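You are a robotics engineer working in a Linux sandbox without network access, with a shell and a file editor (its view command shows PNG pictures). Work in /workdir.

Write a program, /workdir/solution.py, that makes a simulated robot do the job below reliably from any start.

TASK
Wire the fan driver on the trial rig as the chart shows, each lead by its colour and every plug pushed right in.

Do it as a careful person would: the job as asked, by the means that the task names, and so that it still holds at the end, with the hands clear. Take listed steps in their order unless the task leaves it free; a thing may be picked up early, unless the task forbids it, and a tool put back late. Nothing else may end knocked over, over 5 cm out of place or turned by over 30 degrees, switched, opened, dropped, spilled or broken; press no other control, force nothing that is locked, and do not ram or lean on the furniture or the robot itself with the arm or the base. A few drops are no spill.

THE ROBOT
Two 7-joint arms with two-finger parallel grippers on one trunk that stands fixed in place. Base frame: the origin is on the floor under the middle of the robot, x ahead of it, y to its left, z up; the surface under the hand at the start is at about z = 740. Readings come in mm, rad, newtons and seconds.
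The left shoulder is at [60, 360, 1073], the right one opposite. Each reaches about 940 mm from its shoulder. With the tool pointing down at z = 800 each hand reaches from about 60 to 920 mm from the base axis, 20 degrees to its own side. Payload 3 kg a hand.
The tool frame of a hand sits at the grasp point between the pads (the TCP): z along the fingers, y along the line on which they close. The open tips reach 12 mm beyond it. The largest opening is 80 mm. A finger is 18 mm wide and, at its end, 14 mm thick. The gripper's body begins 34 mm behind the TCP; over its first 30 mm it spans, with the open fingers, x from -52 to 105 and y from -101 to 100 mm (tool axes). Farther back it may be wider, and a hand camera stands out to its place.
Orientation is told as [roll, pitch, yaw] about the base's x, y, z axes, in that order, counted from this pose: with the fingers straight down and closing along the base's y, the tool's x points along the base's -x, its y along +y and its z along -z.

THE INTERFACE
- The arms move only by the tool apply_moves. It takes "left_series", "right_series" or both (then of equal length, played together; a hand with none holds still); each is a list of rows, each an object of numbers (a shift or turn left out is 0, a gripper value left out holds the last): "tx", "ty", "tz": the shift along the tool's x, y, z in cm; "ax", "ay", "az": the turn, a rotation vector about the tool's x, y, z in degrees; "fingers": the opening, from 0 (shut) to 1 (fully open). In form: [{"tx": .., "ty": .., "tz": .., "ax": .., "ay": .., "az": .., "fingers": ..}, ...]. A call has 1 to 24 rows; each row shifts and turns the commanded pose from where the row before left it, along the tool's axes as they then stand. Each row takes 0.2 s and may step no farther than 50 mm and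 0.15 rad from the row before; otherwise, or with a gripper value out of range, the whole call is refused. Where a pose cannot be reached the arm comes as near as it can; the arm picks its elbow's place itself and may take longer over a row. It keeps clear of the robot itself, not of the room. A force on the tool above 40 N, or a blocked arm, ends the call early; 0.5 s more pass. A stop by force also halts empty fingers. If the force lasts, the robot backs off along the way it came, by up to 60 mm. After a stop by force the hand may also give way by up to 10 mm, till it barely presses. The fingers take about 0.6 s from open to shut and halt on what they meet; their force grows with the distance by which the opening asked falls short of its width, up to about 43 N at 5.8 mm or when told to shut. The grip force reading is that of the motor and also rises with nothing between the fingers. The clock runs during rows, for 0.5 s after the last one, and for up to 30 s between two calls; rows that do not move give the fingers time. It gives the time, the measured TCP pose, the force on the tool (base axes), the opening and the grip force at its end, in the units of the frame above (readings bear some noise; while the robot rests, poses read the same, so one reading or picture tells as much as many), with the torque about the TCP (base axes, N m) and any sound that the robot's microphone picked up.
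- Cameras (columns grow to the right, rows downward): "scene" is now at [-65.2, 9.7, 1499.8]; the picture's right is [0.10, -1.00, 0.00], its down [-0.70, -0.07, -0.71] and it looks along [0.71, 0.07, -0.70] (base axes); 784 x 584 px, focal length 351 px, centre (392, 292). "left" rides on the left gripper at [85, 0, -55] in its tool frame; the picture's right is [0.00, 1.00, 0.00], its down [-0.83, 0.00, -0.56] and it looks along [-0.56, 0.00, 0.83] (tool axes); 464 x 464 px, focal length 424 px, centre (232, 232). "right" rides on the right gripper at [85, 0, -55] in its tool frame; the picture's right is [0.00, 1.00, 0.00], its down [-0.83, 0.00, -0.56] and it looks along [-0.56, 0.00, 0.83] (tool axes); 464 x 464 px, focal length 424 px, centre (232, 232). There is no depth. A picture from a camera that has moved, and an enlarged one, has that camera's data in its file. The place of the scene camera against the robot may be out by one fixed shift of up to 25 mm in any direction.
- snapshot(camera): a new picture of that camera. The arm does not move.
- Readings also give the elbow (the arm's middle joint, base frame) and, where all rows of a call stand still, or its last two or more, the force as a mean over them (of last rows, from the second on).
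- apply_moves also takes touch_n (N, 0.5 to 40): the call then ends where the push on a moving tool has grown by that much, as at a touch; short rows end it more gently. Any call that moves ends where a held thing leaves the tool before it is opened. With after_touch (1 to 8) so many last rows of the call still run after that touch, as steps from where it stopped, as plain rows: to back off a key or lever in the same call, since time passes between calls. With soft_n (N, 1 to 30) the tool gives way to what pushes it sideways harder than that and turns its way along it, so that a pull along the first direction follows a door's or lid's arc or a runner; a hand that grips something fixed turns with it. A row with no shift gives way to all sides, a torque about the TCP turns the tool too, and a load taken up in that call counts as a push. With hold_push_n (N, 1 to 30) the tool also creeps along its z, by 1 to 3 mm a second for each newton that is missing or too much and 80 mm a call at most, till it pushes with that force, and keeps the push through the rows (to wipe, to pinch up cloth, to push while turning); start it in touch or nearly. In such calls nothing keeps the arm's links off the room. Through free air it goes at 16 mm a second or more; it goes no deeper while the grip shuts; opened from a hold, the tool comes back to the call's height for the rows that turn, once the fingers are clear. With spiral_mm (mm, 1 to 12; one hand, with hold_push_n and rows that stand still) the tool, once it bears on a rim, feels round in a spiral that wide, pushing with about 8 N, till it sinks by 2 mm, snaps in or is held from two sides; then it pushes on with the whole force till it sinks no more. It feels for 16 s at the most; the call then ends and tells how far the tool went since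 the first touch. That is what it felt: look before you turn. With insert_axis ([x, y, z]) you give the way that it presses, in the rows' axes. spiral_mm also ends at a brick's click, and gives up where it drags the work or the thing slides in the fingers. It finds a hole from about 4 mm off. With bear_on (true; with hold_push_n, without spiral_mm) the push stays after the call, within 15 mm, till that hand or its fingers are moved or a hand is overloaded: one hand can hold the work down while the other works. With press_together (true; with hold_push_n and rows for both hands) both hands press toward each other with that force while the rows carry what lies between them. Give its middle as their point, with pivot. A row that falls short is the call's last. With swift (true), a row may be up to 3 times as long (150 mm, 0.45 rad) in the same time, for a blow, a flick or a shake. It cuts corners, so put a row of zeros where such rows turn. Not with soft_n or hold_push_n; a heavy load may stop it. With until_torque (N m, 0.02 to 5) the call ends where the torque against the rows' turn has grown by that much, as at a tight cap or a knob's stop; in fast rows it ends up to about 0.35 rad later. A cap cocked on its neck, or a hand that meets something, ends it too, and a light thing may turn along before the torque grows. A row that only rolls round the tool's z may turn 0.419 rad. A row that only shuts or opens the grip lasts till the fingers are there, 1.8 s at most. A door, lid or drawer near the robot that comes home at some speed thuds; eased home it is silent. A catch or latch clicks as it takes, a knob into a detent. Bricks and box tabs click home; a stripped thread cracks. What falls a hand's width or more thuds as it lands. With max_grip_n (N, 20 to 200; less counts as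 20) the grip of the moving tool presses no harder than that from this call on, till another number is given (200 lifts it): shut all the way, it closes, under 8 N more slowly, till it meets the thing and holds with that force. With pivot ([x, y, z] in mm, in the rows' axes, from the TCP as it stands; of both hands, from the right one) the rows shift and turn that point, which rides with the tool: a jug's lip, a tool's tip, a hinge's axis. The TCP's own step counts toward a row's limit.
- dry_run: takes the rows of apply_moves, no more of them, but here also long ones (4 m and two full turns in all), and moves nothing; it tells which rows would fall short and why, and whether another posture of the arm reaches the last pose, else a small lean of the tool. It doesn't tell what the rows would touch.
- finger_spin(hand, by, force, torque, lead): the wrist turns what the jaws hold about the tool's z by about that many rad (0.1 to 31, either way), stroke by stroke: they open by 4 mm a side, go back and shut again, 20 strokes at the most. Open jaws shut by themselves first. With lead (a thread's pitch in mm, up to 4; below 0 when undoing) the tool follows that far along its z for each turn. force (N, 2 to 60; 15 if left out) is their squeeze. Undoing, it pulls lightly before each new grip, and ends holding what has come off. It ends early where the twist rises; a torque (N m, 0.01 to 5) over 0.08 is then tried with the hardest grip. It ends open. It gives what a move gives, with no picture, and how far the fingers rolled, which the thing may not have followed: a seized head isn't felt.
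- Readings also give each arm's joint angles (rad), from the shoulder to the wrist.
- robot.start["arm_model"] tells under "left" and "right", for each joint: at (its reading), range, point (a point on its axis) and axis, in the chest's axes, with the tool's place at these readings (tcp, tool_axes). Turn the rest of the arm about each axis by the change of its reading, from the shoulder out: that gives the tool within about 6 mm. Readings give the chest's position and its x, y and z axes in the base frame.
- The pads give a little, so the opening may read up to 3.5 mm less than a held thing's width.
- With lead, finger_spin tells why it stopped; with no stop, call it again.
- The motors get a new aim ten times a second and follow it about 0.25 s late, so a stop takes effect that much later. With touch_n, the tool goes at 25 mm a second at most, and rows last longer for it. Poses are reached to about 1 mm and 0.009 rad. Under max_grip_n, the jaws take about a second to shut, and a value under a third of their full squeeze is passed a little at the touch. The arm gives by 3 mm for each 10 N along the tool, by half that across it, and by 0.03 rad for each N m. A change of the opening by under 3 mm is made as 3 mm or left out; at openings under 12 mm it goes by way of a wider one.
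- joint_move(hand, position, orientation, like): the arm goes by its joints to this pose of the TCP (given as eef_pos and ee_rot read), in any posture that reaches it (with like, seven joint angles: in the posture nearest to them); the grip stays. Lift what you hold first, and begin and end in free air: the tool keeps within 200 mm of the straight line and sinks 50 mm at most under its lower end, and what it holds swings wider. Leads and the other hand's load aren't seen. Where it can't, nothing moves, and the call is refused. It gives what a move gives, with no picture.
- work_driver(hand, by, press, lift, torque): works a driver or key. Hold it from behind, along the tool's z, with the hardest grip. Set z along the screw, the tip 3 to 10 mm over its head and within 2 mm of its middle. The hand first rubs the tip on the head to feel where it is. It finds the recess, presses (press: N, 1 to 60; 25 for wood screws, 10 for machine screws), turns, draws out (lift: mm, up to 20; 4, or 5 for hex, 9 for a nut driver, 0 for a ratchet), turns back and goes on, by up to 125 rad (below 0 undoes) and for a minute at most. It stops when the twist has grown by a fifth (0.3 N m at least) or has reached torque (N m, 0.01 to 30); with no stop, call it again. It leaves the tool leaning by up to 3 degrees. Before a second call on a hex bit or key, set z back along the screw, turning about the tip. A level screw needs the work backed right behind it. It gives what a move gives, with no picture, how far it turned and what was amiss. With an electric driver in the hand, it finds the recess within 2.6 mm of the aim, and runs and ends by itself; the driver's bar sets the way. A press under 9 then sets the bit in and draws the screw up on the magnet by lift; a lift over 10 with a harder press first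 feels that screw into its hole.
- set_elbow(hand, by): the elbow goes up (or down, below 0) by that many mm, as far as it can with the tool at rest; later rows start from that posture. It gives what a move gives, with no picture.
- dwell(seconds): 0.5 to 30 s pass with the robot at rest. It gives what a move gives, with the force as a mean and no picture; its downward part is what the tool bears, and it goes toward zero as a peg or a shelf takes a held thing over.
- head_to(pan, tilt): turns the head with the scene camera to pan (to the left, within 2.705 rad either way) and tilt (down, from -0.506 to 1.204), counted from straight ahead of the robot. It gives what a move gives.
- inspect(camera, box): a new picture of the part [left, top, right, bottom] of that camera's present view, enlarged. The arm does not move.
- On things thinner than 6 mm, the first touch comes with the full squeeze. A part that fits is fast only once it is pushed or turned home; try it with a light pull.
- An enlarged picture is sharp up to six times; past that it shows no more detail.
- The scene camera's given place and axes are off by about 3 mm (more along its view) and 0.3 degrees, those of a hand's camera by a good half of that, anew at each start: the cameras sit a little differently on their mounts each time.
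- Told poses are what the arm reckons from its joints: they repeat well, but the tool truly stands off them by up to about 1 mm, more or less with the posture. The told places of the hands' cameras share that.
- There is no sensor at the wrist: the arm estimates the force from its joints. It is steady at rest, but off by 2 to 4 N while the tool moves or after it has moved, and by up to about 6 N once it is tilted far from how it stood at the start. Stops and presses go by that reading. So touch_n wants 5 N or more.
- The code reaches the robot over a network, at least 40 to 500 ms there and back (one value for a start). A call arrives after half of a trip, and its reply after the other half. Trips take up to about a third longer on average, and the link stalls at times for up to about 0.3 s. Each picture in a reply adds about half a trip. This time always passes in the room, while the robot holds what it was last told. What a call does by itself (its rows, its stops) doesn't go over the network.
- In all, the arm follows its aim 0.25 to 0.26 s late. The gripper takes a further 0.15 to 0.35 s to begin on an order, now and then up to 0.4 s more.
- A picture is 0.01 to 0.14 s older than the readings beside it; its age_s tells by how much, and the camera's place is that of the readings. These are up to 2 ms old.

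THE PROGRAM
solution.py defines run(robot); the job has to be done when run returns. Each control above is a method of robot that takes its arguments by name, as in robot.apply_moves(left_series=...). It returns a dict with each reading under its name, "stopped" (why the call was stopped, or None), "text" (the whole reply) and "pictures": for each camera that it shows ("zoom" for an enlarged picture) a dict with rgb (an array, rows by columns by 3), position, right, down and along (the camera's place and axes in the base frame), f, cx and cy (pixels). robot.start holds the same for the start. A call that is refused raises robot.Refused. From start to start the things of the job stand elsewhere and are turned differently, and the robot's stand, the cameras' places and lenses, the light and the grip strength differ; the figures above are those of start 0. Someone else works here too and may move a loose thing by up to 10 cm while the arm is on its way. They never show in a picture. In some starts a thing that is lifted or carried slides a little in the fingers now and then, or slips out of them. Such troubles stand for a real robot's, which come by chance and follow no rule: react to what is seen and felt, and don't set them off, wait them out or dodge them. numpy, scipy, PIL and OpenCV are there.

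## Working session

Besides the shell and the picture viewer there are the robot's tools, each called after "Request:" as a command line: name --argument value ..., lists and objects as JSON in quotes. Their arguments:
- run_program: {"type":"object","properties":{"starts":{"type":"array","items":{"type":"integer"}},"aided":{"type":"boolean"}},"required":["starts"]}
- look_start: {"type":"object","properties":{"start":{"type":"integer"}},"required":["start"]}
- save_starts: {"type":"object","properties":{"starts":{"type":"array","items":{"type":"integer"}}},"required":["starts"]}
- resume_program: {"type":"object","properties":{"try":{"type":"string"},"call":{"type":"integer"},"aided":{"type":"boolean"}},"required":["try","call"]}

Start 0 reads:
clock: 0.0
left_eef_pos: [472.6, 298.0, 1125.2]
left_ee_rot: [0.0, 0.002, -0.002]
left_wrist_force: [0.0, 0.0, 0.0]
left_ft_torque: [0.0, 0.0, 0.0]
left_finger_gap: 79.9
left_finger_force: 0.0
left_joint angles: [0.059, -0.436, 0.08, 2.375, 0.035, 1.203, 0.117]
left_elbow: [1.1, 357.1, 1393.9]
right_eef_pos: [480.9, -64.3, 1032.0]
right_ee_rot: [0.0, 0.0, -0.002]
right_wrist_force: [0.0, 0.0, 0.0]
right_ft_torque: [0.0, 0.0, 0.0]
right_finger_gap: 79.9
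right_finger_force: 0.1
right_joint angles: [0.538, -0.054, 0.075, 2.239, 0.005, 0.956, 0.609]
right_elbow: [113.1, -321.0, 1392.8]
chest position: [-0.1, 0.2, 1073.0]
chest axes: [[1.0, -0.0002, 0.0], [0.0002, 1.0, 0.0], [0.0, 0.0, 1.0]]
head pan, tilt: [0.098, 0.782]
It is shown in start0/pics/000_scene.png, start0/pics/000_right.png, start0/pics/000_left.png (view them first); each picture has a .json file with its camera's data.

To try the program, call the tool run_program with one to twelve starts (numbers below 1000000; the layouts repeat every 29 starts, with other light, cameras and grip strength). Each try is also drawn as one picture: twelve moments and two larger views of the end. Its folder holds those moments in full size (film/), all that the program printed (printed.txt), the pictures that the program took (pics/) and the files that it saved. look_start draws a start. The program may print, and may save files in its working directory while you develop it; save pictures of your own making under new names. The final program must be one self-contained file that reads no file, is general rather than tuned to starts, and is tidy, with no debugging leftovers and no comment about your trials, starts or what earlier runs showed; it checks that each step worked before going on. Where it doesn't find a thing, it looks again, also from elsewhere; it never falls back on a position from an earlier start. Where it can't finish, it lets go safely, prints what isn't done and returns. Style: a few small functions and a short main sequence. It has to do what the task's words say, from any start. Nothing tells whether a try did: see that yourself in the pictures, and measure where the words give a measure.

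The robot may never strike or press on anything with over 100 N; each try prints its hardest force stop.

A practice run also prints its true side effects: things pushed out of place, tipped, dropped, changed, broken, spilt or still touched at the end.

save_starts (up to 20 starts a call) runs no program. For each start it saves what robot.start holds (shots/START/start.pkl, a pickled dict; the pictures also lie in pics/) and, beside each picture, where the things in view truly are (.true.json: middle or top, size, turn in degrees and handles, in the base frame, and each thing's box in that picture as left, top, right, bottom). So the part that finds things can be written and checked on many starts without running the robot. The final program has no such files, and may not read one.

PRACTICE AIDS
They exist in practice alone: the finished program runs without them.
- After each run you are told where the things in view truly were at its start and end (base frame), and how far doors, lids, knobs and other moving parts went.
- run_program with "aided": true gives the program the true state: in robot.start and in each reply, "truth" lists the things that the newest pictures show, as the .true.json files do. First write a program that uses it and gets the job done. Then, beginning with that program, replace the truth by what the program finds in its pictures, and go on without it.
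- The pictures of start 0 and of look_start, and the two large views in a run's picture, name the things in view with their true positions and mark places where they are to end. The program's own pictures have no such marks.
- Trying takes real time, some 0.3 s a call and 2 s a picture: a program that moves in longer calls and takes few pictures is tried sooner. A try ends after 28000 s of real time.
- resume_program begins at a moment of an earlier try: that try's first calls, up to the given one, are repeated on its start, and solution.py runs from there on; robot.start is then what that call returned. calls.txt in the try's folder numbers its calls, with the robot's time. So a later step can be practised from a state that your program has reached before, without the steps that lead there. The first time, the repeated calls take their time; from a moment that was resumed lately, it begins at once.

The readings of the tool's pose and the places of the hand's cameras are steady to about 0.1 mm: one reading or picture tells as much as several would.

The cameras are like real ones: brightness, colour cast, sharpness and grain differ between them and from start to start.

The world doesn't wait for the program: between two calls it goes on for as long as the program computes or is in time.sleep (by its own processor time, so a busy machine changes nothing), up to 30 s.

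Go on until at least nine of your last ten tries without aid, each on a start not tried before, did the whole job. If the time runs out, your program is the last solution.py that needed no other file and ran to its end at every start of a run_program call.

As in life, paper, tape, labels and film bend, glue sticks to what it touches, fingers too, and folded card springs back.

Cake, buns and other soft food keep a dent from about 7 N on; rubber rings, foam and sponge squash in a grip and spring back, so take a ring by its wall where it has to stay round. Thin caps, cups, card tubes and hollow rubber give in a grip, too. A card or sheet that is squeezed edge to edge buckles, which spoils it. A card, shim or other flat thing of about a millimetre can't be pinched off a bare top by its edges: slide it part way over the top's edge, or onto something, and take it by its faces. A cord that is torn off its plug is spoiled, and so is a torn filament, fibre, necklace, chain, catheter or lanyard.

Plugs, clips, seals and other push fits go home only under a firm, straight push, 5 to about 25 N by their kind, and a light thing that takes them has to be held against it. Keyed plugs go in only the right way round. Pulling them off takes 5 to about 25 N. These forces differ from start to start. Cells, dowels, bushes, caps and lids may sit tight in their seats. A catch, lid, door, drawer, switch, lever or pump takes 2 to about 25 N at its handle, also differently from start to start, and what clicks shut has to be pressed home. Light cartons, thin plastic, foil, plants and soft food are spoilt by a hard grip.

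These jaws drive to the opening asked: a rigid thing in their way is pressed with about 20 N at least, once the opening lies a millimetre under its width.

```bash
cd /workdir; ls -laR . | head -50; cat start0/pics/*.json
```

```text
.:
total 16
drwxr-xr-x  4 agent agent 4096 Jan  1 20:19 .
drwxr-xr-x 22 root  root  4096 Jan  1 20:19 ..
drwxr-xr-x  2 agent agent 4096 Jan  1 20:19 pics
drwxr-xr-x  3 agent agent 4096 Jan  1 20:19 start0

./pics:
total 8
drwxr-xr-x 2 agent agent 4096 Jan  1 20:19 .
drwxr-xr-x 4 agent agent 4096 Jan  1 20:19 ..

./start0:
total 12
drwxr-xr-x 3 agent agent 4096 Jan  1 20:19 .
drwxr-xr-x 4 agent agent 4096 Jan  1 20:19 ..
drwxr-xr-x 2 agent agent 4096 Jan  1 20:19 pics

./start0/pics:
total 1284
drwxr-xr-x 2 agent agent   4096 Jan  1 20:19 .
drwxr-xr-x 3 agent agent   4096 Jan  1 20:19 ..
-rw-r--r-- 1 agent agent    192 Jan  1  1970 000_left.json
-rw-r--r-- 1 agent agent 344279 Jan  1  1970 000_left.png
-rw-r--r-- 1 agent agent    192 Jan  1  1970 000_right.json
-rw-r--r-- 1 agent agent 250727 Jan  1  1970 000_right.png
-rw-r--r-- 1 agent agent    193 Jan  1  1970 000_scene.json
-rw-r--r-- 1 agent agent 688600 Jan  1  1970 000_scene.png
{"position": [387.3, 298.0, 1181.0], "right": [0.0012, 1.0, 0.0019], "down": [0.8282, -0.002, 0.5605], "along": [0.5605, 0.0008, -0.8282], "f": 424.2, "cx": 232.0, "cy": 232.0, "age_s": 0.092}{"position": [395.3, -64.1, 1086.0], "right": [0.0005, 1.0, 0.0007], "down": [0.8275, -0.0009, 0.5615], "along": [0.5615, 0.0004, -0.8275], "f": 424.2, "cx": 232.0, "cy": 232.0, "age_s": 0.09}{"position": [-65.2, 9.7, 1499.8], "right": [0.0975, -0.9952, 0.0], "down": [-0.701, -0.0687, -0.7098], "along": [0.7064, 0.0692, -0.7044], "f": 351.0, "cx": 392.0, "cy": 292.0, "age_s": 0.106}
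```

View /workdir/start0/pics/000_scene.png

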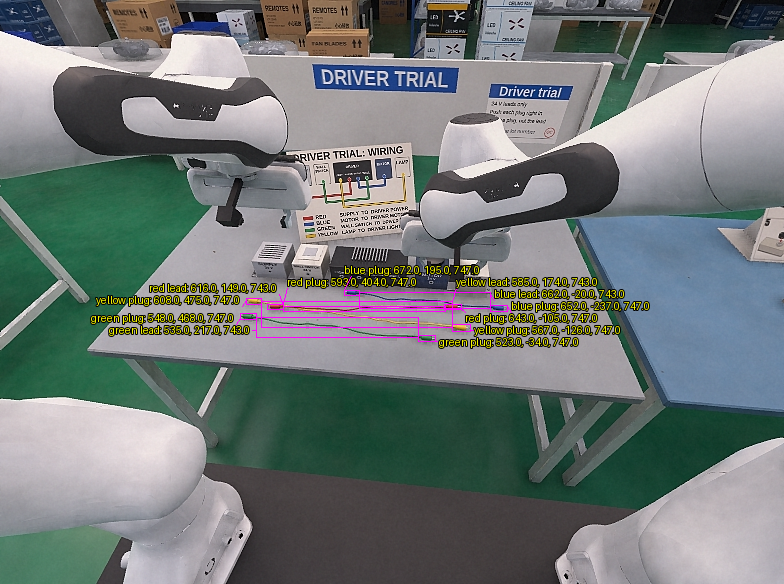

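View /workdir/start0/pics/000_right.png

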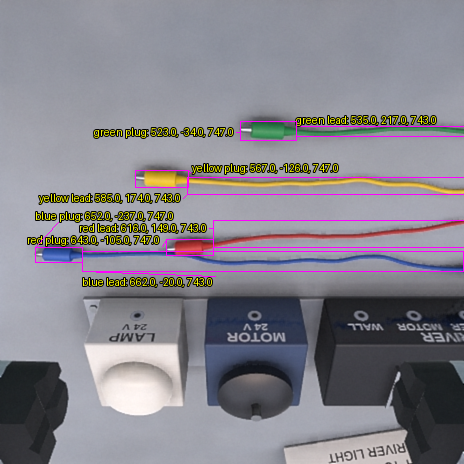

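View /workdir/start0/pics/000_left.png

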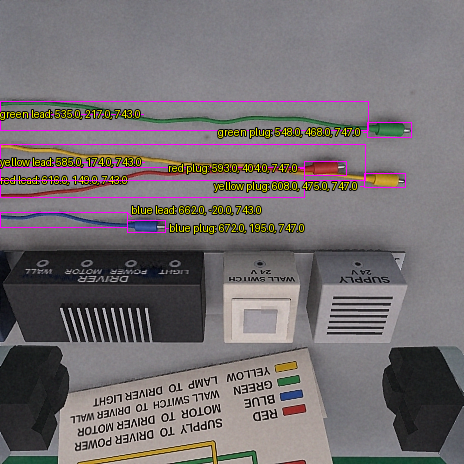

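Request:
save_starts --starts '[0,1,2,3,4,5,6,7,8,9,10,11,12,13,14]'

```text
shots/0: start.pkl, pics/000_scene.true.json, pics/000_right.true.json, pics/000_left.true.json
shots/1: start.pkl, pics/000_scene.true.json, pics/000_right.true.json, pics/000_left.true.json
shots/2: start.pkl, pics/000_scene.true.json, pics/000_right.true.json, pics/000_left.true.json
shots/3: start.pkl, pics/000_scene.true.json, pics/000_right.true.json, pics/000_left.true.json
shots/4: start.pkl, pics/000_scene.true.json, pics/000_right.true.json, pics/000_left.true.json
shots/5: start.pkl, pics/000_scene.true.json, pics/000_right.true.json, pics/000_left.true.json
shots/6: start.pkl, pics/000_scene.true.json, pics/000_right.true.json, pics/000_left.true.json
shots/7: start.pkl, pics/000_scene.true.json, pics/000_right.true.json, pics/000_left.true.json
shots/8: start.pkl, pics/000_scene.true.json, pics/000_right.true.json, pics/000_left.true.json
shots/9: start.pkl, pics/000_scene.true.json, pics/000_right.true.json, pics/000_left.true.json
shots/10: start.pkl, pics/000_scene.true.json, pics/000_right.true.json, pics/000_left.true.json
shots/11: start.pkl, pics/000_scene.true.json, pics/000_right.true.json, pics/000_left.true.json
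shots/12: start.pkl, pics/000_scene.true.json, pics/000_right.true.json, pics/000_left.true.json
shots/13: start.pkl, pics/000_scene.true.json, pics/000_right.true.json, pics/000_left.true.json
shots/14: start.pkl, pics/000_scene.true.json, pics/000_right.true.json, pics/000_left.true.json
```

Request:
look_start --start 1

```text
clock: 0.0
left_eef_pos: [551.9, 211.6, 1070.8]
left_ee_rot: [0.0, 0.0, 0.0]
left_wrist_force: [0.0, 0.0, 0.0]
left_ft_torque: [0.0, 0.0, 0.0]
left_finger_gap: 79.9
left_finger_force: 0.0
left_joint angles: [0.202, -0.099, 0.087, 2.185, 0.01, 1.054, 0.286]
left_elbow: [108.0, 343.0, 1396.0]
right_eef_pos: [566.2, -289.8, 1025.9]
right_ee_rot: [0.0, 0.002, 0.002]
right_wrist_force: [0.0, 0.0, 0.0]
right_ft_torque: [0.0, 0.0, 0.0]
right_finger_gap: 79.9
right_finger_force: 0.1
right_joint angles: [0.091, -0.056, 0.047, 2.258, 0.003, 0.941, 0.134]
right_elbow: [124.1, -350.0, 1393.1]
chest position: [0.0, -0.1, 1073.1]
chest axes: [[1.0, 0.0, 0.0], [0.0, 1.0, 0.0], [0.0, 0.0, 1.0]]
head pan, tilt: [-0.031, 0.771]
pictures: runs/002_start1/pics/000_scene.png, runs/002_start1/pics/000_right.png, runs/002_start1/pics/000_left.png
```

```bash
cd /workdir; ls -R shots/0 runs; cat shots/0/pics/000_scene.true.json; echo; python3 -c "
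import pickle
d=pickle.load(open('shots/0/start.pkl','rb'))
for k,v in d.items():
    if k=='pictures':
        for c,p in v.items(): print(c,{a:(b if a!='rgb' else b.shape) for a,b in p.items()})
    else: print(k,repr(v))
"; nproc; free -g; python3 --version; pip list 2>/dev/null; fc-list | head -30
```

```text
runs:
002_start1

runs/002_start1:
pics

runs/002_start1/pics:
000_left.json
000_left.png
000_right.json
000_right.png
000_scene.json
000_scene.png

shots/0:
pics
start.pkl

shots/0/pics:
000_left.json
000_left.png
000_left.true.json
000_right.json
000_right.png
000_right.true.json
000_scene.json
000_scene.png
000_scene.true.json
{"time_s": 0.0, "things": [{"name": "red lead", "centre": [616.0, 149.0, 743.0], "corners": [[641.0, -84.0, 747.0], [594.0, 383.0, 748.0], [594.0, 383.0, 748.0], [641.0, -84.0, 747.0]], "top_z": 748.0, "box": [283, 306, 445, 311]}, {"name": "red plug", "centre": [593.0, 404.0, 747.0], "size": [14.0, 14.0, 46.0], "yaw": -161.0, "tilt": 88, "foot_top_z": [738.0, 756.0], "box": [267, 304, 283, 309]}, {"name": "red plug", "centre": [643.0, -105.0, 747.0], "size": [14.0, 14.0, 46.0], "yaw": 6.0, "tilt": 90, "foot_top_z": [739.0, 755.0], "box": [444, 304, 461, 309]}, {"name": "blue lead", "centre": [662.0, -20.0, 743.0], "corners": [[671.0, 174.0, 747.0], [671.0, 174.0, 747.0], [653.0, -215.0, 747.0], [653.0, -215.0, 747.0]], "top_z": 747.0, "box": [359, 292, 490, 308]}, {"name": "blue plug", "centre": [672.0, 195.0, 747.0], "size": [14.0, 14.0, 46.0], "yaw": 168.0, "tilt": 90, "foot_top_z": [740.0, 754.0], "box": [344, 290, 359, 295]}, {"name": "blue plug", "centre": [652.0, -237.0, 747.0], "size": [14.0, 14.0, 46.0], "yaw": 4.0, "tilt": 90, "foot_top_z": [740.0, 754.0], "box": [490, 305, 507, 311]}, {"name": "green lead", "centre": [535.0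, 217.0, 743.0], "corners": [[547.0, 447.0, 747.0], [547.0, 447.0, 747.0], [524.0, -13.0, 747.0], [524.0, -13.0, 747.0]], "top_z": 747.0, "box": [256, 317, 418, 337]}, {"name": "green plug", "centre": [548.0, 468.0, 747.0], "size": [14.0, 14.0, 46.0], "yaw": 177.0, "tilt": 90, "foot_top_z": [739.0, 755.0], "box": [240, 313, 256, 319]}, {"name": "green plug", "centre": [523.0, -34.0, 747.0], "size": [14.0, 14.0, 46.0], "yaw": -2.0, "tilt": 90, "foot_top_z": [739.0, 755.0], "box": [418, 335, 435, 341]}, {"name": "yellow lead", "centre": [585.0, 174.0, 743.0], "corners": [[607.0, 454.0, 747.0], [607.0, 454.0, 747.0], [569.0, -105.0, 747.0], [569.0, -105.0, 747.0]], "top_z": 747.0, "box": [261, 301, 452, 327]}, {"name": "yellow plug", "centre": [608.0, 475.0, 747.0], "size": [14.0, 14.0, 46.0], "yaw": -4.0, "tilt": 90, "foot_top_z": [739.0, 755.0], "box": [246, 298, 261, 304]}, {"name": "yellow plug", "centre": [567.0, -126.0, 747.0], "size": [14.0, 14.0, 46.0], "yaw": 175.0, "tilt": 90, "foot_top_z": [739.0, 755.0], "box": [452, 324, 470, 331]}]}
stopped None
text 'clock: 0.0\nleft_eef_pos: [472.6, 298.0, 1125.2]\nleft_ee_rot: [0.0, 0.002, -0.002]\nleft_wrist_force: [0.0, 0.0, 0.0]\nleft_ft_torque: [0.0, 0.0, 0.0]\nleft_finger_gap: 79.9\nleft_finger_force: 0.0\nleft_joint angles: [0.059, -0.436, 0.08, 2.375, 0.035, 1.203, 0.117]\nleft_elbow: [1.1, 357.1, 1393.9]\nright_eef_pos: [480.9, -64.3, 1032.0]\nright_ee_rot: [0.0, 0.0, -0.002]\nright_wrist_force: [0.0, 0.0, 0.0]\nright_ft_torque: [0.0, 0.0, 0.0]\nright_finger_gap: 79.9\nright_finger_force: 0.1\nright_joint angles: [0.538, -0.054, 0.075, 2.239, 0.005, 0.956, 0.609]\nright_elbow: [113.1, -321.0, 1392.8]\nchest position: [-0.1, 0.2, 1073.0]\nchest axes: [[1.0, -0.0002, 0.0], [0.0002, 1.0, 0.0], [0.0, 0.0, 1.0]]\nhead pan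, tilt: [0.098, 0.782]'
clock 0.0
left_eef_pos [472.6, 298.0, 1125.2]
left_ee_rot [0.0, 0.002, -0.002]
left_wrist_force [0.0, 0.0, 0.0]
left_ft_torque [0.0, 0.0, 0.0]
left_finger_gap 79.9
left_finger_force 0.0
left_joint angles [0.059, -0.436, 0.08, 2.375, 0.035, 1.203, 0.117]
left_elbow [1.1, 357.1, 1393.9]
right_eef_pos [480.9, -64.3, 1032.0]
right_ee_rot [0.0, 0.0, -0.002]
right_wrist_force [0.0, 0.0, 0.0]
right_ft_torque [0.0, 0.0, 0.0]
right_finger_gap 79.9
right_finger_force 0.1
right_joint angles [0.538, -0.054, 0.075, 2.239, 0.005, 0.956, 0.609]
right_elbow [113.1, -321.0, 1392.8]
chest position [-0.1, 0.2, 1073.0]
chest axes [[1.0, -0.0002, 0.0], [0.0002, 1.0, 0.0], [0.0, 0.0, 1.0]]
head pan, tilt [0.098, 0.782]
scene {'position': array([ -65.2,    9.7, 1499.8]), 'right': array([ 0.0975, -0.9952,  0.    ]), 'down': array([-0.701 , -0.0687, -0.7098]), 'along': array([ 0.7064,  0.0692, -0.7044]), 'f': 351.0, 'cx': 392.0, 'cy': 292.0, 'age_s': 0.106, 'rgb': (584, 784, 3)}
right {'position': array([ 395.3,  -64.1, 1086. ]), 'right': array([5.e-04, 1.e+00, 7.e-04]), 'down': array([ 0.8275, -0.0009,  0.5615]), 'along': array([ 5.615e-01,  4.000e-04, -8.275e-01]), 'f': 424.2, 'cx': 232.0, 'cy': 232.0, 'age_s': 0.09, 'rgb': (464, 464, 3)}
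left {'position': array([ 387.3,  298. , 1181. ]), 'right': array([0.0012, 1.    , 0.0019]), 'down': array([ 0.8282, -0.002 ,  0.5605]), 'along': array([ 5.605e-01,  8.000e-04, -8.282e-01]), 'f': 424.2, 'cx': 232.0, 'cy': 232.0, 'age_s': 0.092, 'rgb': (464, 464, 3)}
arm_model {'left': {'at': [0.05917, -0.43651, 0.07941, 2.37574, 0.03543, 1.20288, 0.11711], 'range': [[-2.86234, 2.86234], [-1.72788, 1.72788], [-2.86234, 2.86234], [0.10472, 3.03687], [-2.86234, 2.86234], [-0.57596, 3.12414], [-3.64774, 2.07694]], 'point': [[60.0, 360.0, 0.0], [60.0, 360.0, 0.0], [-73.4, 367.9, 286.4], [0.6, 357.0, 321.1], [385.4, 308.3, 259.4], [385.4, 308.3, 259.4], [472.7, 298.0, 152.3]], 'axis': [[0.0, 0.0, -1.0], [0.0591, 0.9983, 0.0], [0.4221, -0.025, -0.9062], [0.1307, 0.9909, 0.0336], [-0.9261, 0.11, 0.361], [0.1181, 0.993, 0.0005], [0.0013, -0.0007, 1.0]], 'slides': [False, False, False, False, False, False, False], 'tcp': [472.6, 298.0, 52.3], 'tool_axes': [[-1.0, 0.0013, 0.0013], [0.0013, 1.0, 0.0007], [-0.0013, 0.0007, -1.0]]}, 'right': {'at': [0.53721, -0.05445, 0.0747, 2.23961, 0.00489, 0.95644, 0.60964], 'range': [[-2.86234, 2.86234], [-1.72788, 1.72788], [-2.86234, 2.86234], [0.10472, 3.03687], [-2.86234, 2.86234], [-0.57596, 3.12414], [-3.64774, 2.07694]], 'point': [[60.0, -360.0, 0.0], [60.0, -360.0, 0.0], [45.2, -368.8, 315.5], [112.7, -321.5, 320.0], [408.8, -114.5, 166.0], [408.8, -114.5, 166.0], [481.0, -64.1, 59.0]], 'axis': [[0.0, 0.0, 1.0], [-0.5118, 0.8591, 0.0], [-0.0467, -0.0278, 0.9985], [-0.5743, 0.8186, -0.0041], [0.6701, 0.4673, -0.5766], [-0.572, 0.8202, -0.0001], [-0.0001, -0.0002, -1.0]], 'slides': [False, False, False, False, False, False, False], 'tcp': [480.9, -64.2, -41.0], 'tool_axes': [[-1.0, 0.0007, 0.0001], [0.0007, 1.0, -0.0002], [-0.0001, -0.0002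, -1.0]]}}
2
               total        used        free      shared  buff/cache   available
Mem:               3           0           3           0           0           3
Swap:              0           0           0
Python 3.13.15bash: fc-list: command not found
```

View /workdir/runs/002_start1/pics/000_scene.png

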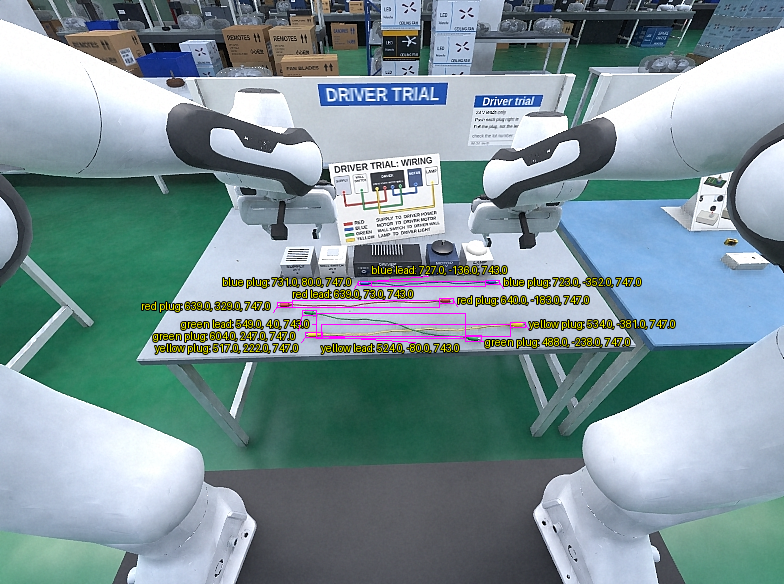

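Request:
save_starts --starts '[15,16,17,18,19,20,21,22,23,24,25,26,27,28]'

```text
shots/15: start.pkl, pics/000_scene.true.json, pics/000_right.true.json, pics/000_left.true.json
shots/16: start.pkl, pics/000_scene.true.json, pics/000_right.true.json, pics/000_left.true.json
shots/17: start.pkl, pics/000_scene.true.json, pics/000_right.true.json, pics/000_left.true.json
shots/18: start.pkl, pics/000_scene.true.json, pics/000_right.true.json, pics/000_left.true.json
shots/19: start.pkl, pics/000_scene.true.json, pics/000_right.true.json, pics/000_left.true.json
shots/20: start.pkl, pics/000_scene.true.json, pics/000_right.true.json, pics/000_left.true.json
shots/21: start.pkl, pics/000_scene.true.json, pics/000_right.true.json, pics/000_left.true.json
shots/22: start.pkl, pics/000_scene.true.json, pics/000_right.true.json, pics/000_left.true.json
shots/23: start.pkl, pics/000_scene.true.json, pics/000_right.true.json, pics/000_left.true.json
shots/24: start.pkl, pics/000_scene.true.json, pics/000_right.true.json, pics/000_left.true.json
shots/25: start.pkl, pics/000_scene.true.json, pics/000_right.true.json, pics/000_left.true.json
shots/26: start.pkl, pics/000_scene.true.json, pics/000_right.true.json, pics/000_left.true.json
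shots/27: start.pkl, pics/000_scene.true.json, pics/000_right.true.json, pics/000_left.true.json
shots/28: start.pkl, pics/000_scene.true.json, pics/000_right.true.json, pics/000_left.true.json
```

View /workdir/dev/m1.png

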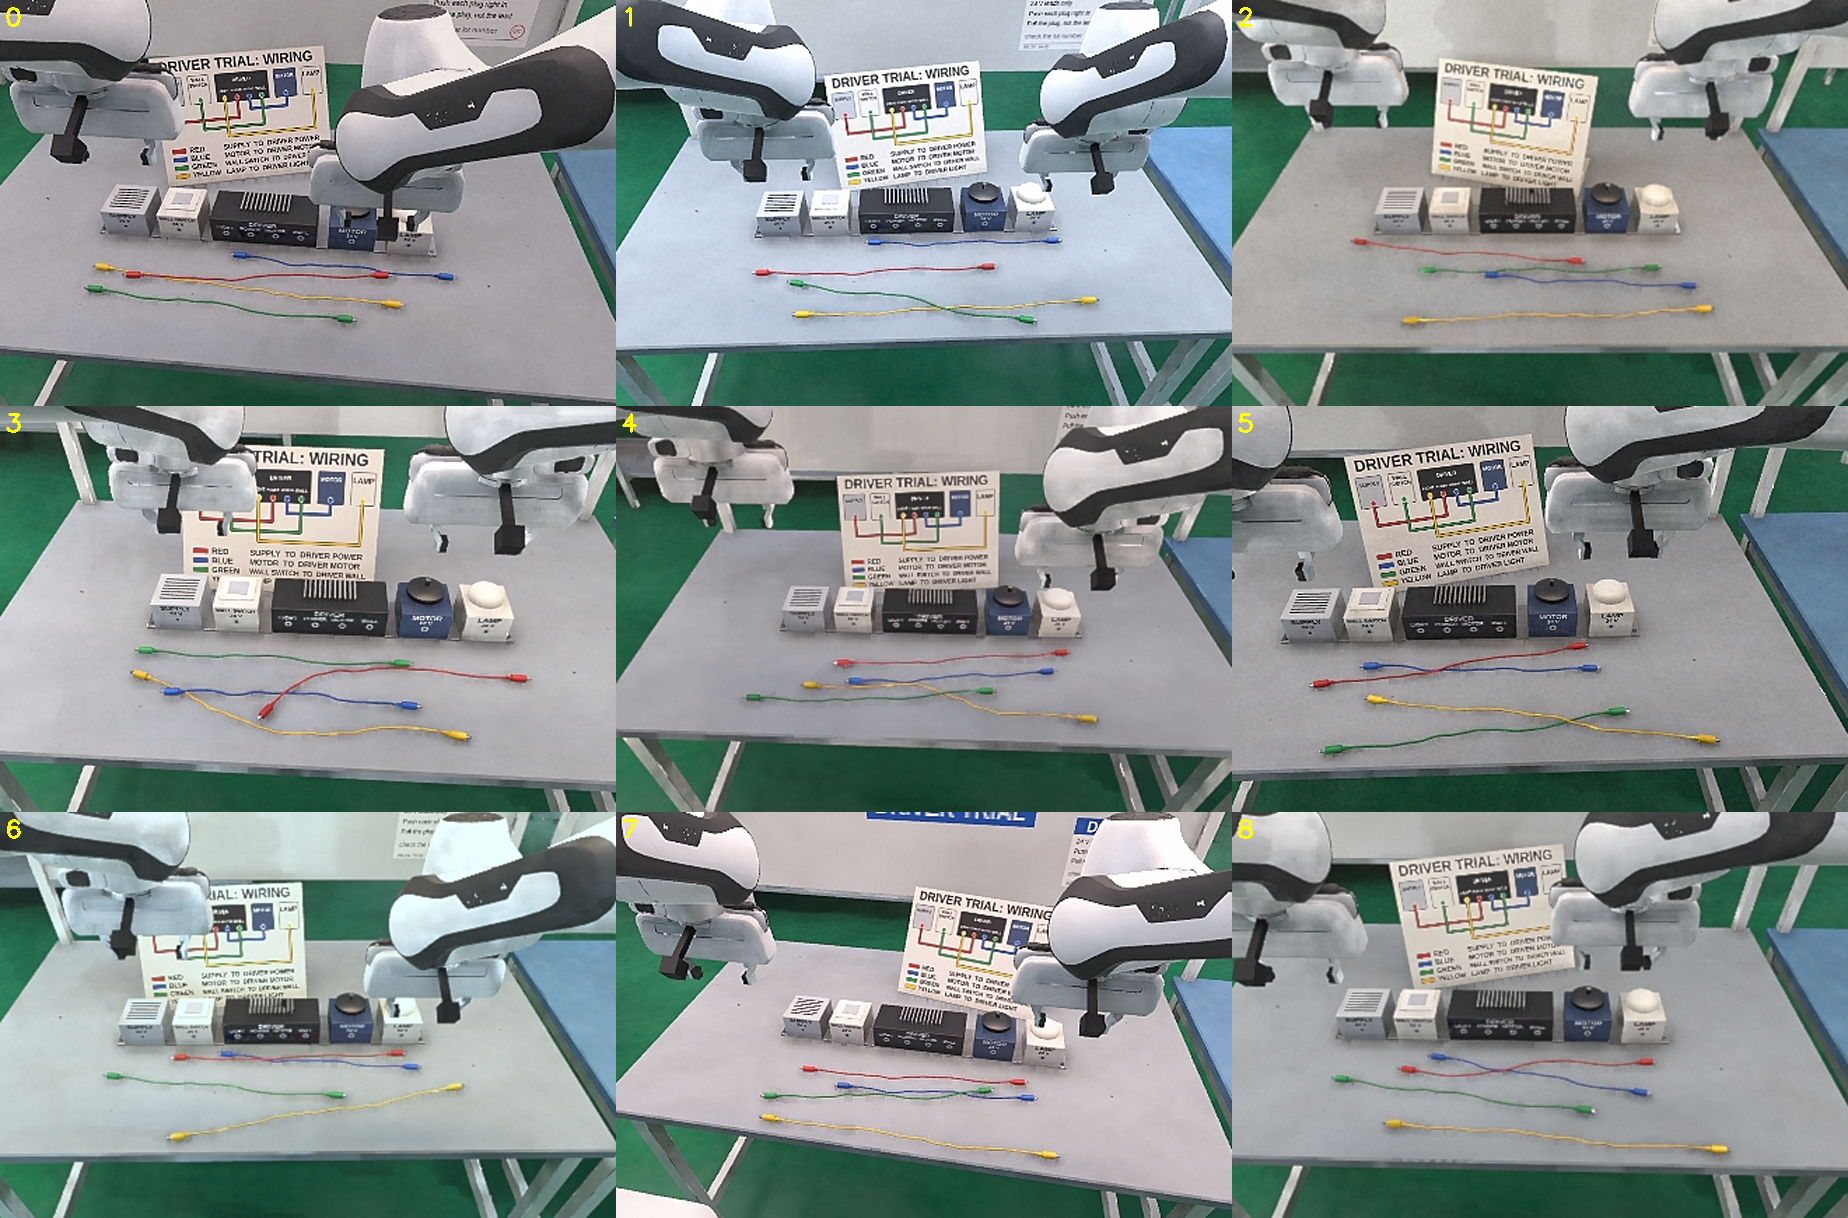

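```bash
cd /workdir; cat > dev/mont.py <<'E'
import pickle,sys,numpy as np,cv2
from PIL import Image
ims=[]
for s in range(9,29):
    d=pickle.load(open(f'shots/{s}/start.pkl','rb'))
    im=d['pictures']['scene']['rgb'][130:390,190:600].copy()
    im=cv2.resize(im,None,fx=1.2,fy=1.2,interpolation=cv2.INTER_CUBIC)
    cv2.putText(im,str(s),(5,25),0,0.8,(255,255,0),2)
    ims.append(im)
Image.fromarray(np.vstack([np.hstack(ims[i:i+4]) for i in range(0,20,4)])).save('dev/m1.png')
E
python3 dev/mont.py; python3 - <<'E'
import json,pickle,numpy as np
for s in range(29):
    t=json.load(open(f'/workdir/shots/{s}/pics/000_scene.true.json'))['things']
    d=pickle.load(open(f'/workdir/shots/{s}/start.pkl','rb'))
    print(s,' '.join(f"{x['name'][0]}({x['centre'][0]:.0f},{x['centre'][1]:.0f},{x['centre'][2]:.0f})" for x in t if 'plug' in x['name']),set(x['name'] for x in t if 'plug' not in x['name'] and 'lead' not in x['name']), d['chest position'],d['pictures']['scene']['f'],d['pictures']['left']['f'])
E
```

```text
0 r(593,404,747) r(643,-105,747) b(672,195,747) b(652,-237,747) g(548,468,747) g(523,-34,747) y(608,475,747) y(567,-126,747) set() [-0.1, 0.2, 1073.0] 351.0 424.2
1 r(639,329,747) r(640,-183,747) b(731,80,747) b(723,-352,747) g(604,247,747) g(488,-238,747) y(517,222,747) y(534,-381,747) set() [0.0, -0.1, 1073.1] 322.3 424.2
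2 r(683,398,747) r(620,-111,747) b(577,81,747) b(546,-351,747) g(592,222,747) g(599,-280,747) y(455,236,747) y(483,-366,747) set() [0.0, -0.1, 1073.0] 315.0 424.2
3 r(508,107,747) r(613,-360,747) b(543,284,747) b(536,-148,747) g(647,359,747) g(639,-144,747) y(580,351,747) y(475,-225,747) {'wiring chart'} [0.1, -0.2, 1073.0] 376.3 424.2
4 r(653,198,747) r(705,-312,747) b(598,162,747) b(642,-268,747) g(541,375,747) g(578,-126,747) y(580,258,747) y(510,-329,747) set() [-0.2, 0.0, 1073.0] 322.0 424.2
5 r(642,361,747) r(732,-142,747) b(687,275,747) b(667,-158,747) g(487,302,747) g(555,-194,747) y(598,250,747) y(487,-341,747) set() [0.0, -0.0, 1073.0] 382.7 424.2
6 r(715,264,747) r(726,-249,747) b(727,157,747) b(680,-273,747) g(656,405,747) g(594,-93,747) y(487,230,747) y(617,-358,747) set() [0.2, -0.1, 1073.1] 328.1 424.2
7 r(649,404,747) r(693,-107,747) b(609,303,747) b(645,-127,747) g(549,461,747) g(652,-29,747) y(486,436,747) y(493,-166,747) set() [-0.0, 0.2, 1073.0] 305.2 424.2
8 r(618,290,747) r(651,-215,747) b(657,233,747) b(566,-190,747) g(588,422,747) g(519,-76,747) y(476,288,747) y(432,-313,747) set() [-0.1, 0.1, 1073.0] 343.8 424.2
9 r(618,390,747) r(683,-118,747) b(646,189,747) b(642,-243,747) g(553,361,747) g(513,-140,747) y(447,339,747) y(501,-261,747) set() [-0.0, 0.0, 1073.0] 338.1 424.2
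10 r(671,302,747) r(725,-208,747) b(613,305,747) b(723,-114,747) g(571,275,747) g(569,-227,747) y(537,455,747) y(543,-147,747) set() [-0.0, -0.1, 1073.0] 347.8 424.2
11 r(596,299,747) r(632,-197,747) b(663,173,747) b(566,-239,747) g(496,218,747) g(504,-284,747) y(451,276,747) y(557,-309,747) set() [0.0, -0.0, 1072.8] 328.8 424.2
12 r(644,378,747) r(672,-134,747) b(570,133,747) b(539,-298,747) g(666,163,748) g(605,-336,747) y(550,327,747) y(477,-271,747) set() [-0.1, 0.0, 1072.9] 343.5 424.2
13 r(649,474,747) r(718,-33,747) b(495,330,747) b(627,-14,747) g(562,409,747) g(530,-92,747) y(603,474,747) y(683,-118,747) set() [-0.0, -0.1, 1073.2] 313.0 424.2
14 r(678,352,747) r(681,-161,747) b(653,220,747) b(607,-210,747) g(597,207,747) g(692,-284,747) y(556,290,747) y(520,-311,747) set() [0.1, -0.2, 1073.0] 357.1 424.2
15 r(695,256,747) r(688,-245,747) b(644,65,747) b(737,-353,747) g(607,176,747) g(660,-324,747) y(634,290,747) y(543,-305,747) set() [-0.2, -0.1, 1073.2] 365.8 424.2
16 r(688,330,747) r(666,-182,747) b(628,381,747) b(617,-47,747) g(678,542,747) g(594,57,747) y(498,468,747) y(478,-134,747) set() [-0.1, -0.1, 1072.9] 308.4 424.2
17 r(641,334,747) r(670,-177,747) b(666,126,747) b(623,-305,747) g(674,423,747) g(610,-74,747) y(481,454,747) y(597,-137,747) set() [-0.0, -0.1, 1072.9] 390.1 424.2
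18 r(671,350,747) r(687,-163,747) b(692,112,747) b(580,-303,747) g(590,178,747) g(654,-317,747) y(632,203,747) y(579,-397,747) set() [0.0, -0.0, 1073.0] 392.6 424.2
19 r(638,490,747) r(598,-19,747) b(549,332,747) b(635,-92,747) g(499,435,747) g(546,-65,747) y(592,499,747) y(469,-90,747) set() [0.0, 0.0, 1073.1] 369.5 424.2
20 r(659,364,747) r(642,-149,747) b(600,97,747) b(600,-336,747) g(604,352,747) g(525,-143,747) y(433,154,747) y(563,-434,747) set() [-0.0, 0.1, 1072.9] 296.7 424.2
21 r(678,239,747) r(706,-272,747) b(664,271,747) b(717,-152,747) g(622,385,747) g(575,-116,747) y(484,338,747) y(534,-263,747) set() [-0.0, 0.0, 1072.9] 374.2 424.2
22 r(658,469,747) r(660,-43,747) b(675,139,747) b(566,-278,747) g(536,286,747) g(649,-199,747) y(570,424,747) y(559,-178,747) set() [-0.1, 0.0, 1073.0] 350.2 424.2
23 r(628,350,747) r(636,-141,747) b(676,298,747) b(566,-120,747) g(561,343,747) g(529,-150,747) y(471,329,747) y(477,-274,747) set() [0.1, 0.1, 1072.9] 392.1 424.2
24 r(624,320,747) r(621,-192,747) b(659,126,747) b(678,-306,747) g(605,421,747) g(496,-70,747) y(547,360,747) y(468,-237,747) set() [-0.0, 0.1, 1072.9] 388.7 424.2
25 r(584,298,747) r(488,-169,747) b(664,150,747) b(572,-272,747) g(551,220,747) g(633,-268,747) y(435,190,747) y(555,-400,747) set() [-0.1, -0.0, 1073.0] 307.5 424.2
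26 r(646,175,747) r(626,-335,747) b(597,167,747) b(657,-259,747) g(597,295,747) g(521,-197,747) y(466,349,747) y(604,-237,747) set() [0.0, -0.1, 1073.2] 363.4 424.2
27 r(608,244,747) r(702,-246,747) b(531,156,747) b(612,-269,747) g(698,343,747) g(643,-155,747) y(491,228,747) y(611,-363,747) set() [0.1, 0.1, 1072.9] 337.3 424.2
28 r(627,422,747) r(684,-87,747) b(625,356,747) b(521,-51,747) g(586,466,747) g(532,-5,747) y(526,234,747) y(665,-350,747) set() [0.1, 0.1, 1073.0] 399.9 424.2
```

View /workdir/dev/m1.png

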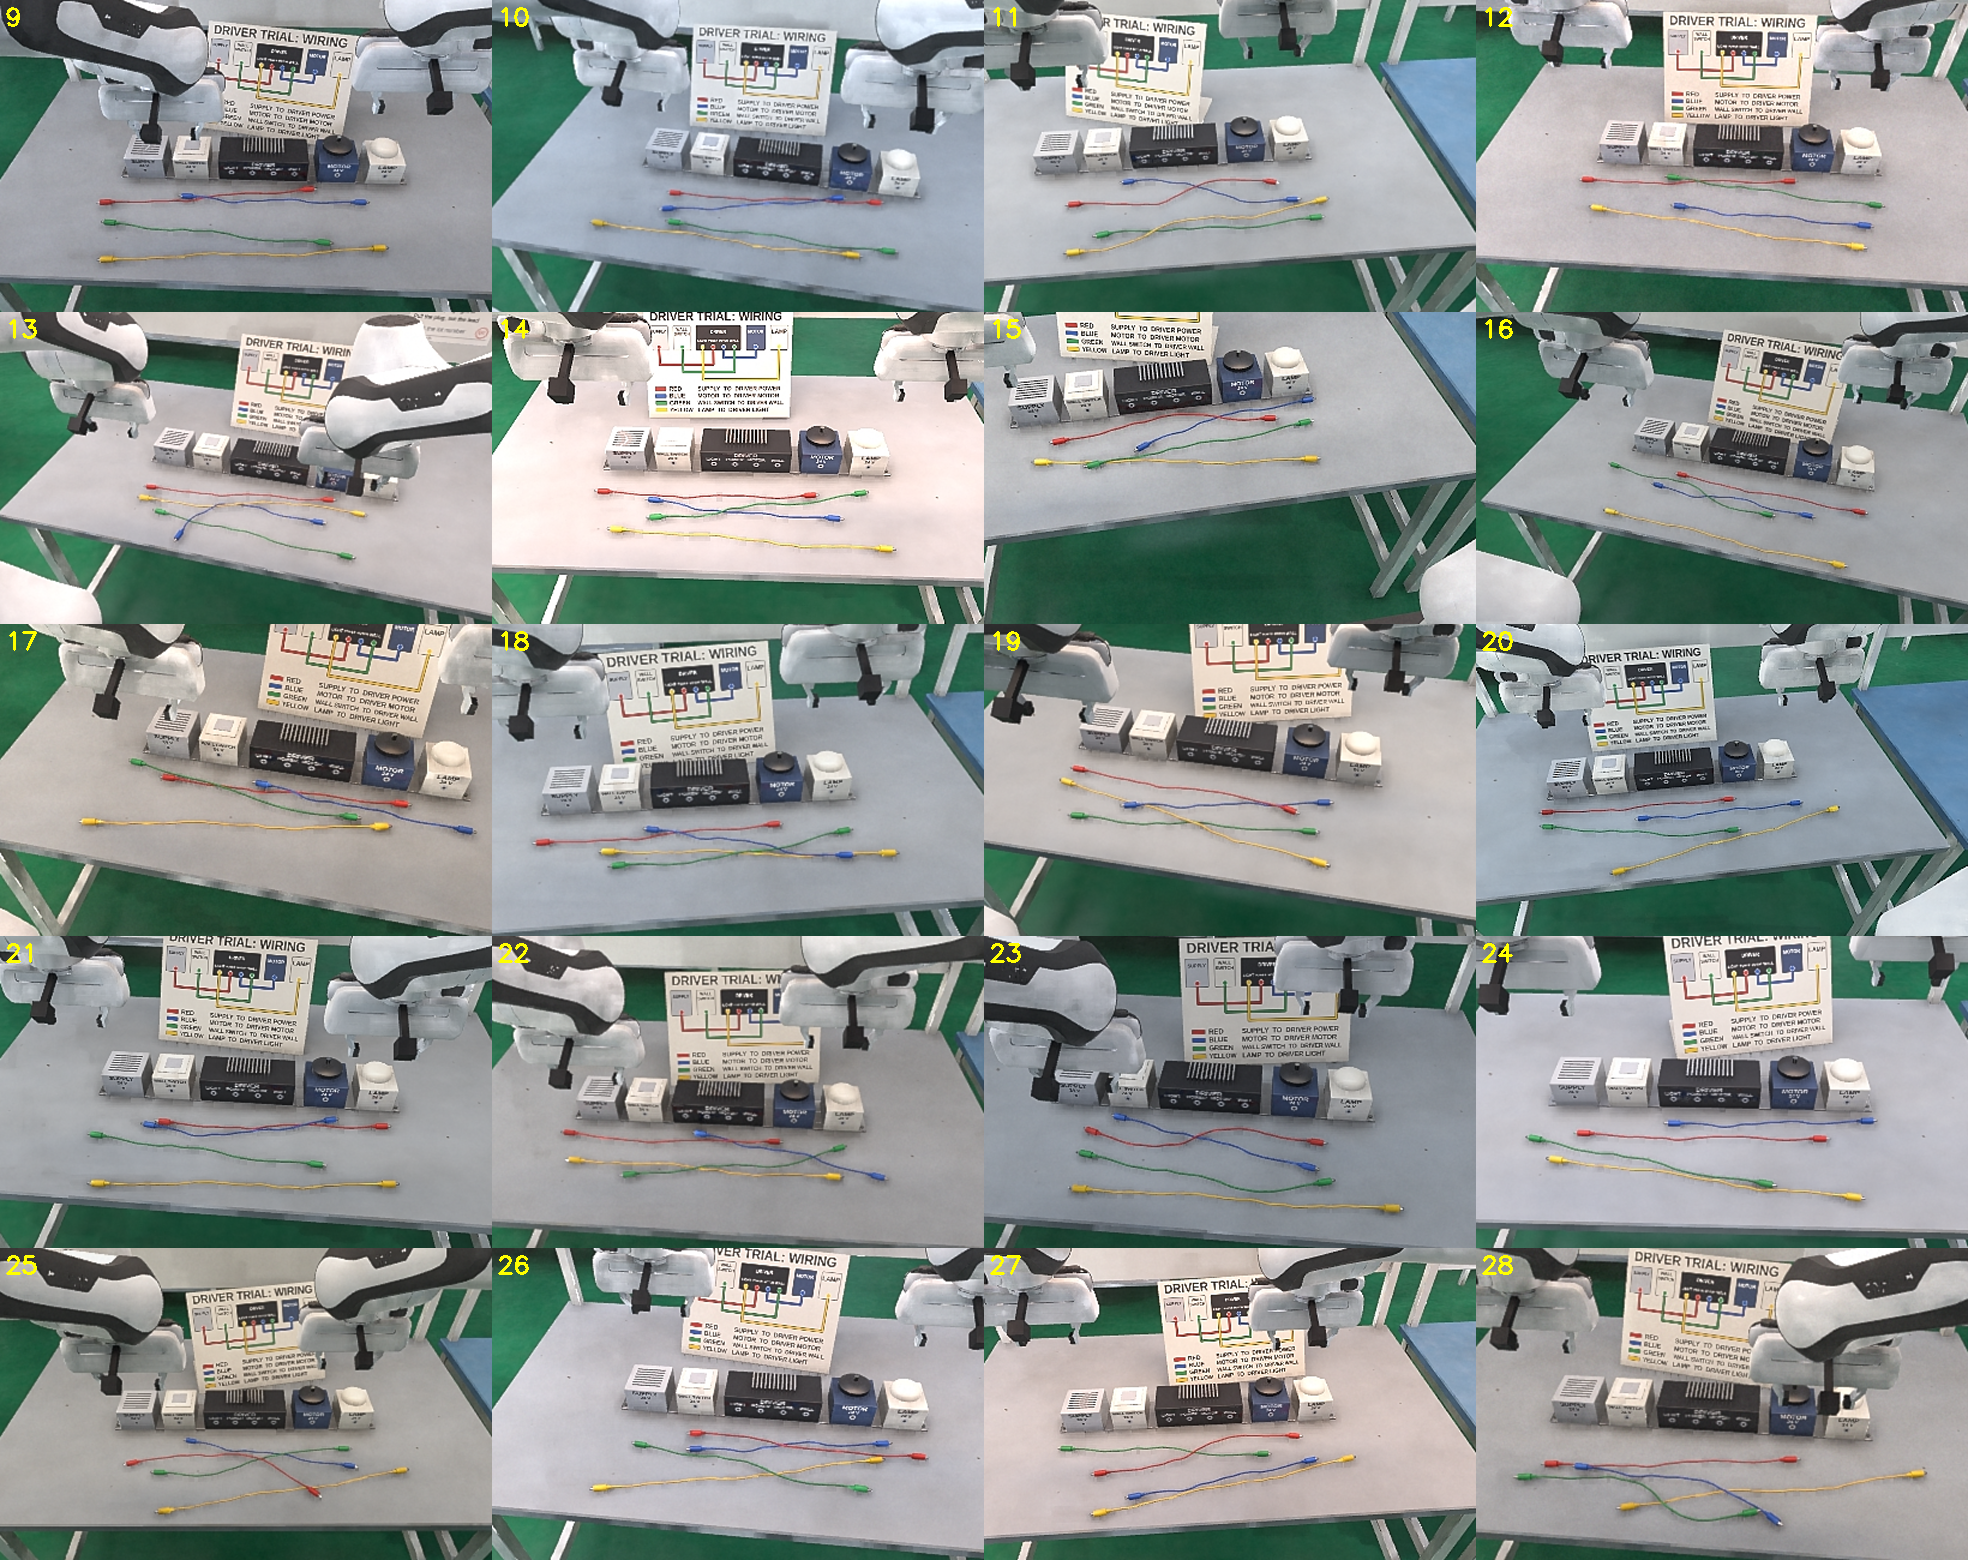

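```bash
cd /workdir; cat shots/3/pics/000_scene.true.json | python3 -c "
import json,sys
for t in json.load(sys.stdin)['things']:
    if 'chart' in t['name']: print(t)"; cat > dev/base.py <<'E'
import numpy as np, cv2, pickle, time
from scipy.spatial.transform import Rotation as Rot
DOWN = np.diag([-1.0, 1.0, -1.0])
def ori(yaw, tilt=0.0):
    return Rot.from_euler('z', yaw, degrees=True).as_matrix() @ Rot.from_euler('y', -tilt, degrees=True).as_matrix() @ DOWN
class Bot:
    def __init__(s, robot):
        s.r = robot; s.last = robot.start
    def pose(s, h):
        return np.array(s.last[h+'_eef_pos']), Rot.from_euler('xyz', s.last[h+'_ee_rot']).as_matrix() @ DOWN
    def rows(s, h, p, R, fingers=None, step=45, turn=0.14, n=None):
        p0, R0 = s.pose(h)
        if R is None: R = R0
        rv = Rot.from_matrix(R0.T @ R).as_rotvec()
        n = n or max(1, int(np.ceil(max(np.linalg.norm(p-p0)/step, np.linalg.norm(rv)/turn))))
        out = []
        for i in range(n):
            Ri = R0 @ Rot.from_rotvec(rv*i/n).as_matrix()
            d = Ri.T @ (p-p0)/n/10
            a = np.degrees(rv/n)
            row = dict(tx=d[0], ty=d[1], tz=d[2], ax=a[0], ay=a[1], az=a[2])
            if fingers is not None: row['fingers'] = fingers
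            out.append({k: float(v) for k, v in row.items()})
        return out
    def go(s, h, p, R=None, fingers=None, step=45, **kw):
        rows = s.rows(h, np.array(p, float), R, fingers, step)
        for i in range(0, len(rows), 24):
            t=time.time()
            s.last = s.r.apply_moves(**{h+'_series': rows[i:i+24]}, **kw)
            pp,RR=s.pose(h)
            print(h,'go',np.round(p,1),'->',pp,'rot',s.last[h+'_ee_rot'],'F',s.last[h+'_wrist_force'],'gap',s.last[h+'_finger_gap'],'stop',s.last['stopped'],list(s.last.get('pictures',{})),'t',s.last['clock'],round(time.time()-t,1),'q',s.last[h+'_joint angles'])
            if s.last['stopped']: break
        return s.last
E
cat dev/base.py > solution.py; cat >> solution.py <<'E'
def run(robot):
    b=Bot(robot)
    print([m for m in dir(robot) if not m.startswith('_')])
    r=b.go('left',[450,480,1050],ori(0)); print(r['text'])
    b.go('right',[450,-400,1050],ori(0))
    t=time.time()
    r=robot.inspect(camera='scene',box=[285,135,425,245]); print(r['text'],{k:(v if k!='rgb' else v.shape) for k,v in r['pictures']['zoom'].items()},time.time()-t)
    r=robot.inspect(camera='scene',box=[240,225,380,330])
    r=robot.inspect(camera='scene',box=[370,225,510,330])
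    r=robot.inspect(camera='scene',box=[470,70,590,160])
    r=robot.snapshot(camera='scene'); print(r['text'])
    b.go('right',[620,-100,850],ori(0,15))
    r=robot.snapshot(camera='right')
    r=robot.inspect(camera='right',box=[116,116,348,348]); print(r['text'],{k:(v if k!='rgb' else v.shape) for k,v in r['pictures']['zoom'].items()})
    b.go('right',[530,-34,800],ori(-90,0))
    r=robot.snapshot(camera='right')
    r=robot.inspect(camera='right',box=[132,132,332,332])
    b.go('left',[560,260,900],ori(-90,25))
    r=robot.snapshot(camera='left')
    r=robot.snapshot(camera='scene')
E
```

```text
{'name': 'wiring chart', 'centre': [941.0, 112.0, 873.0], 'size': [420.0, 193.0, 265.0], 'yaw': -91.0, 'tilt': 0, 'foot_top_z': [740.0, 1005.0], 'box': [310, 138, 454, 243]}
```

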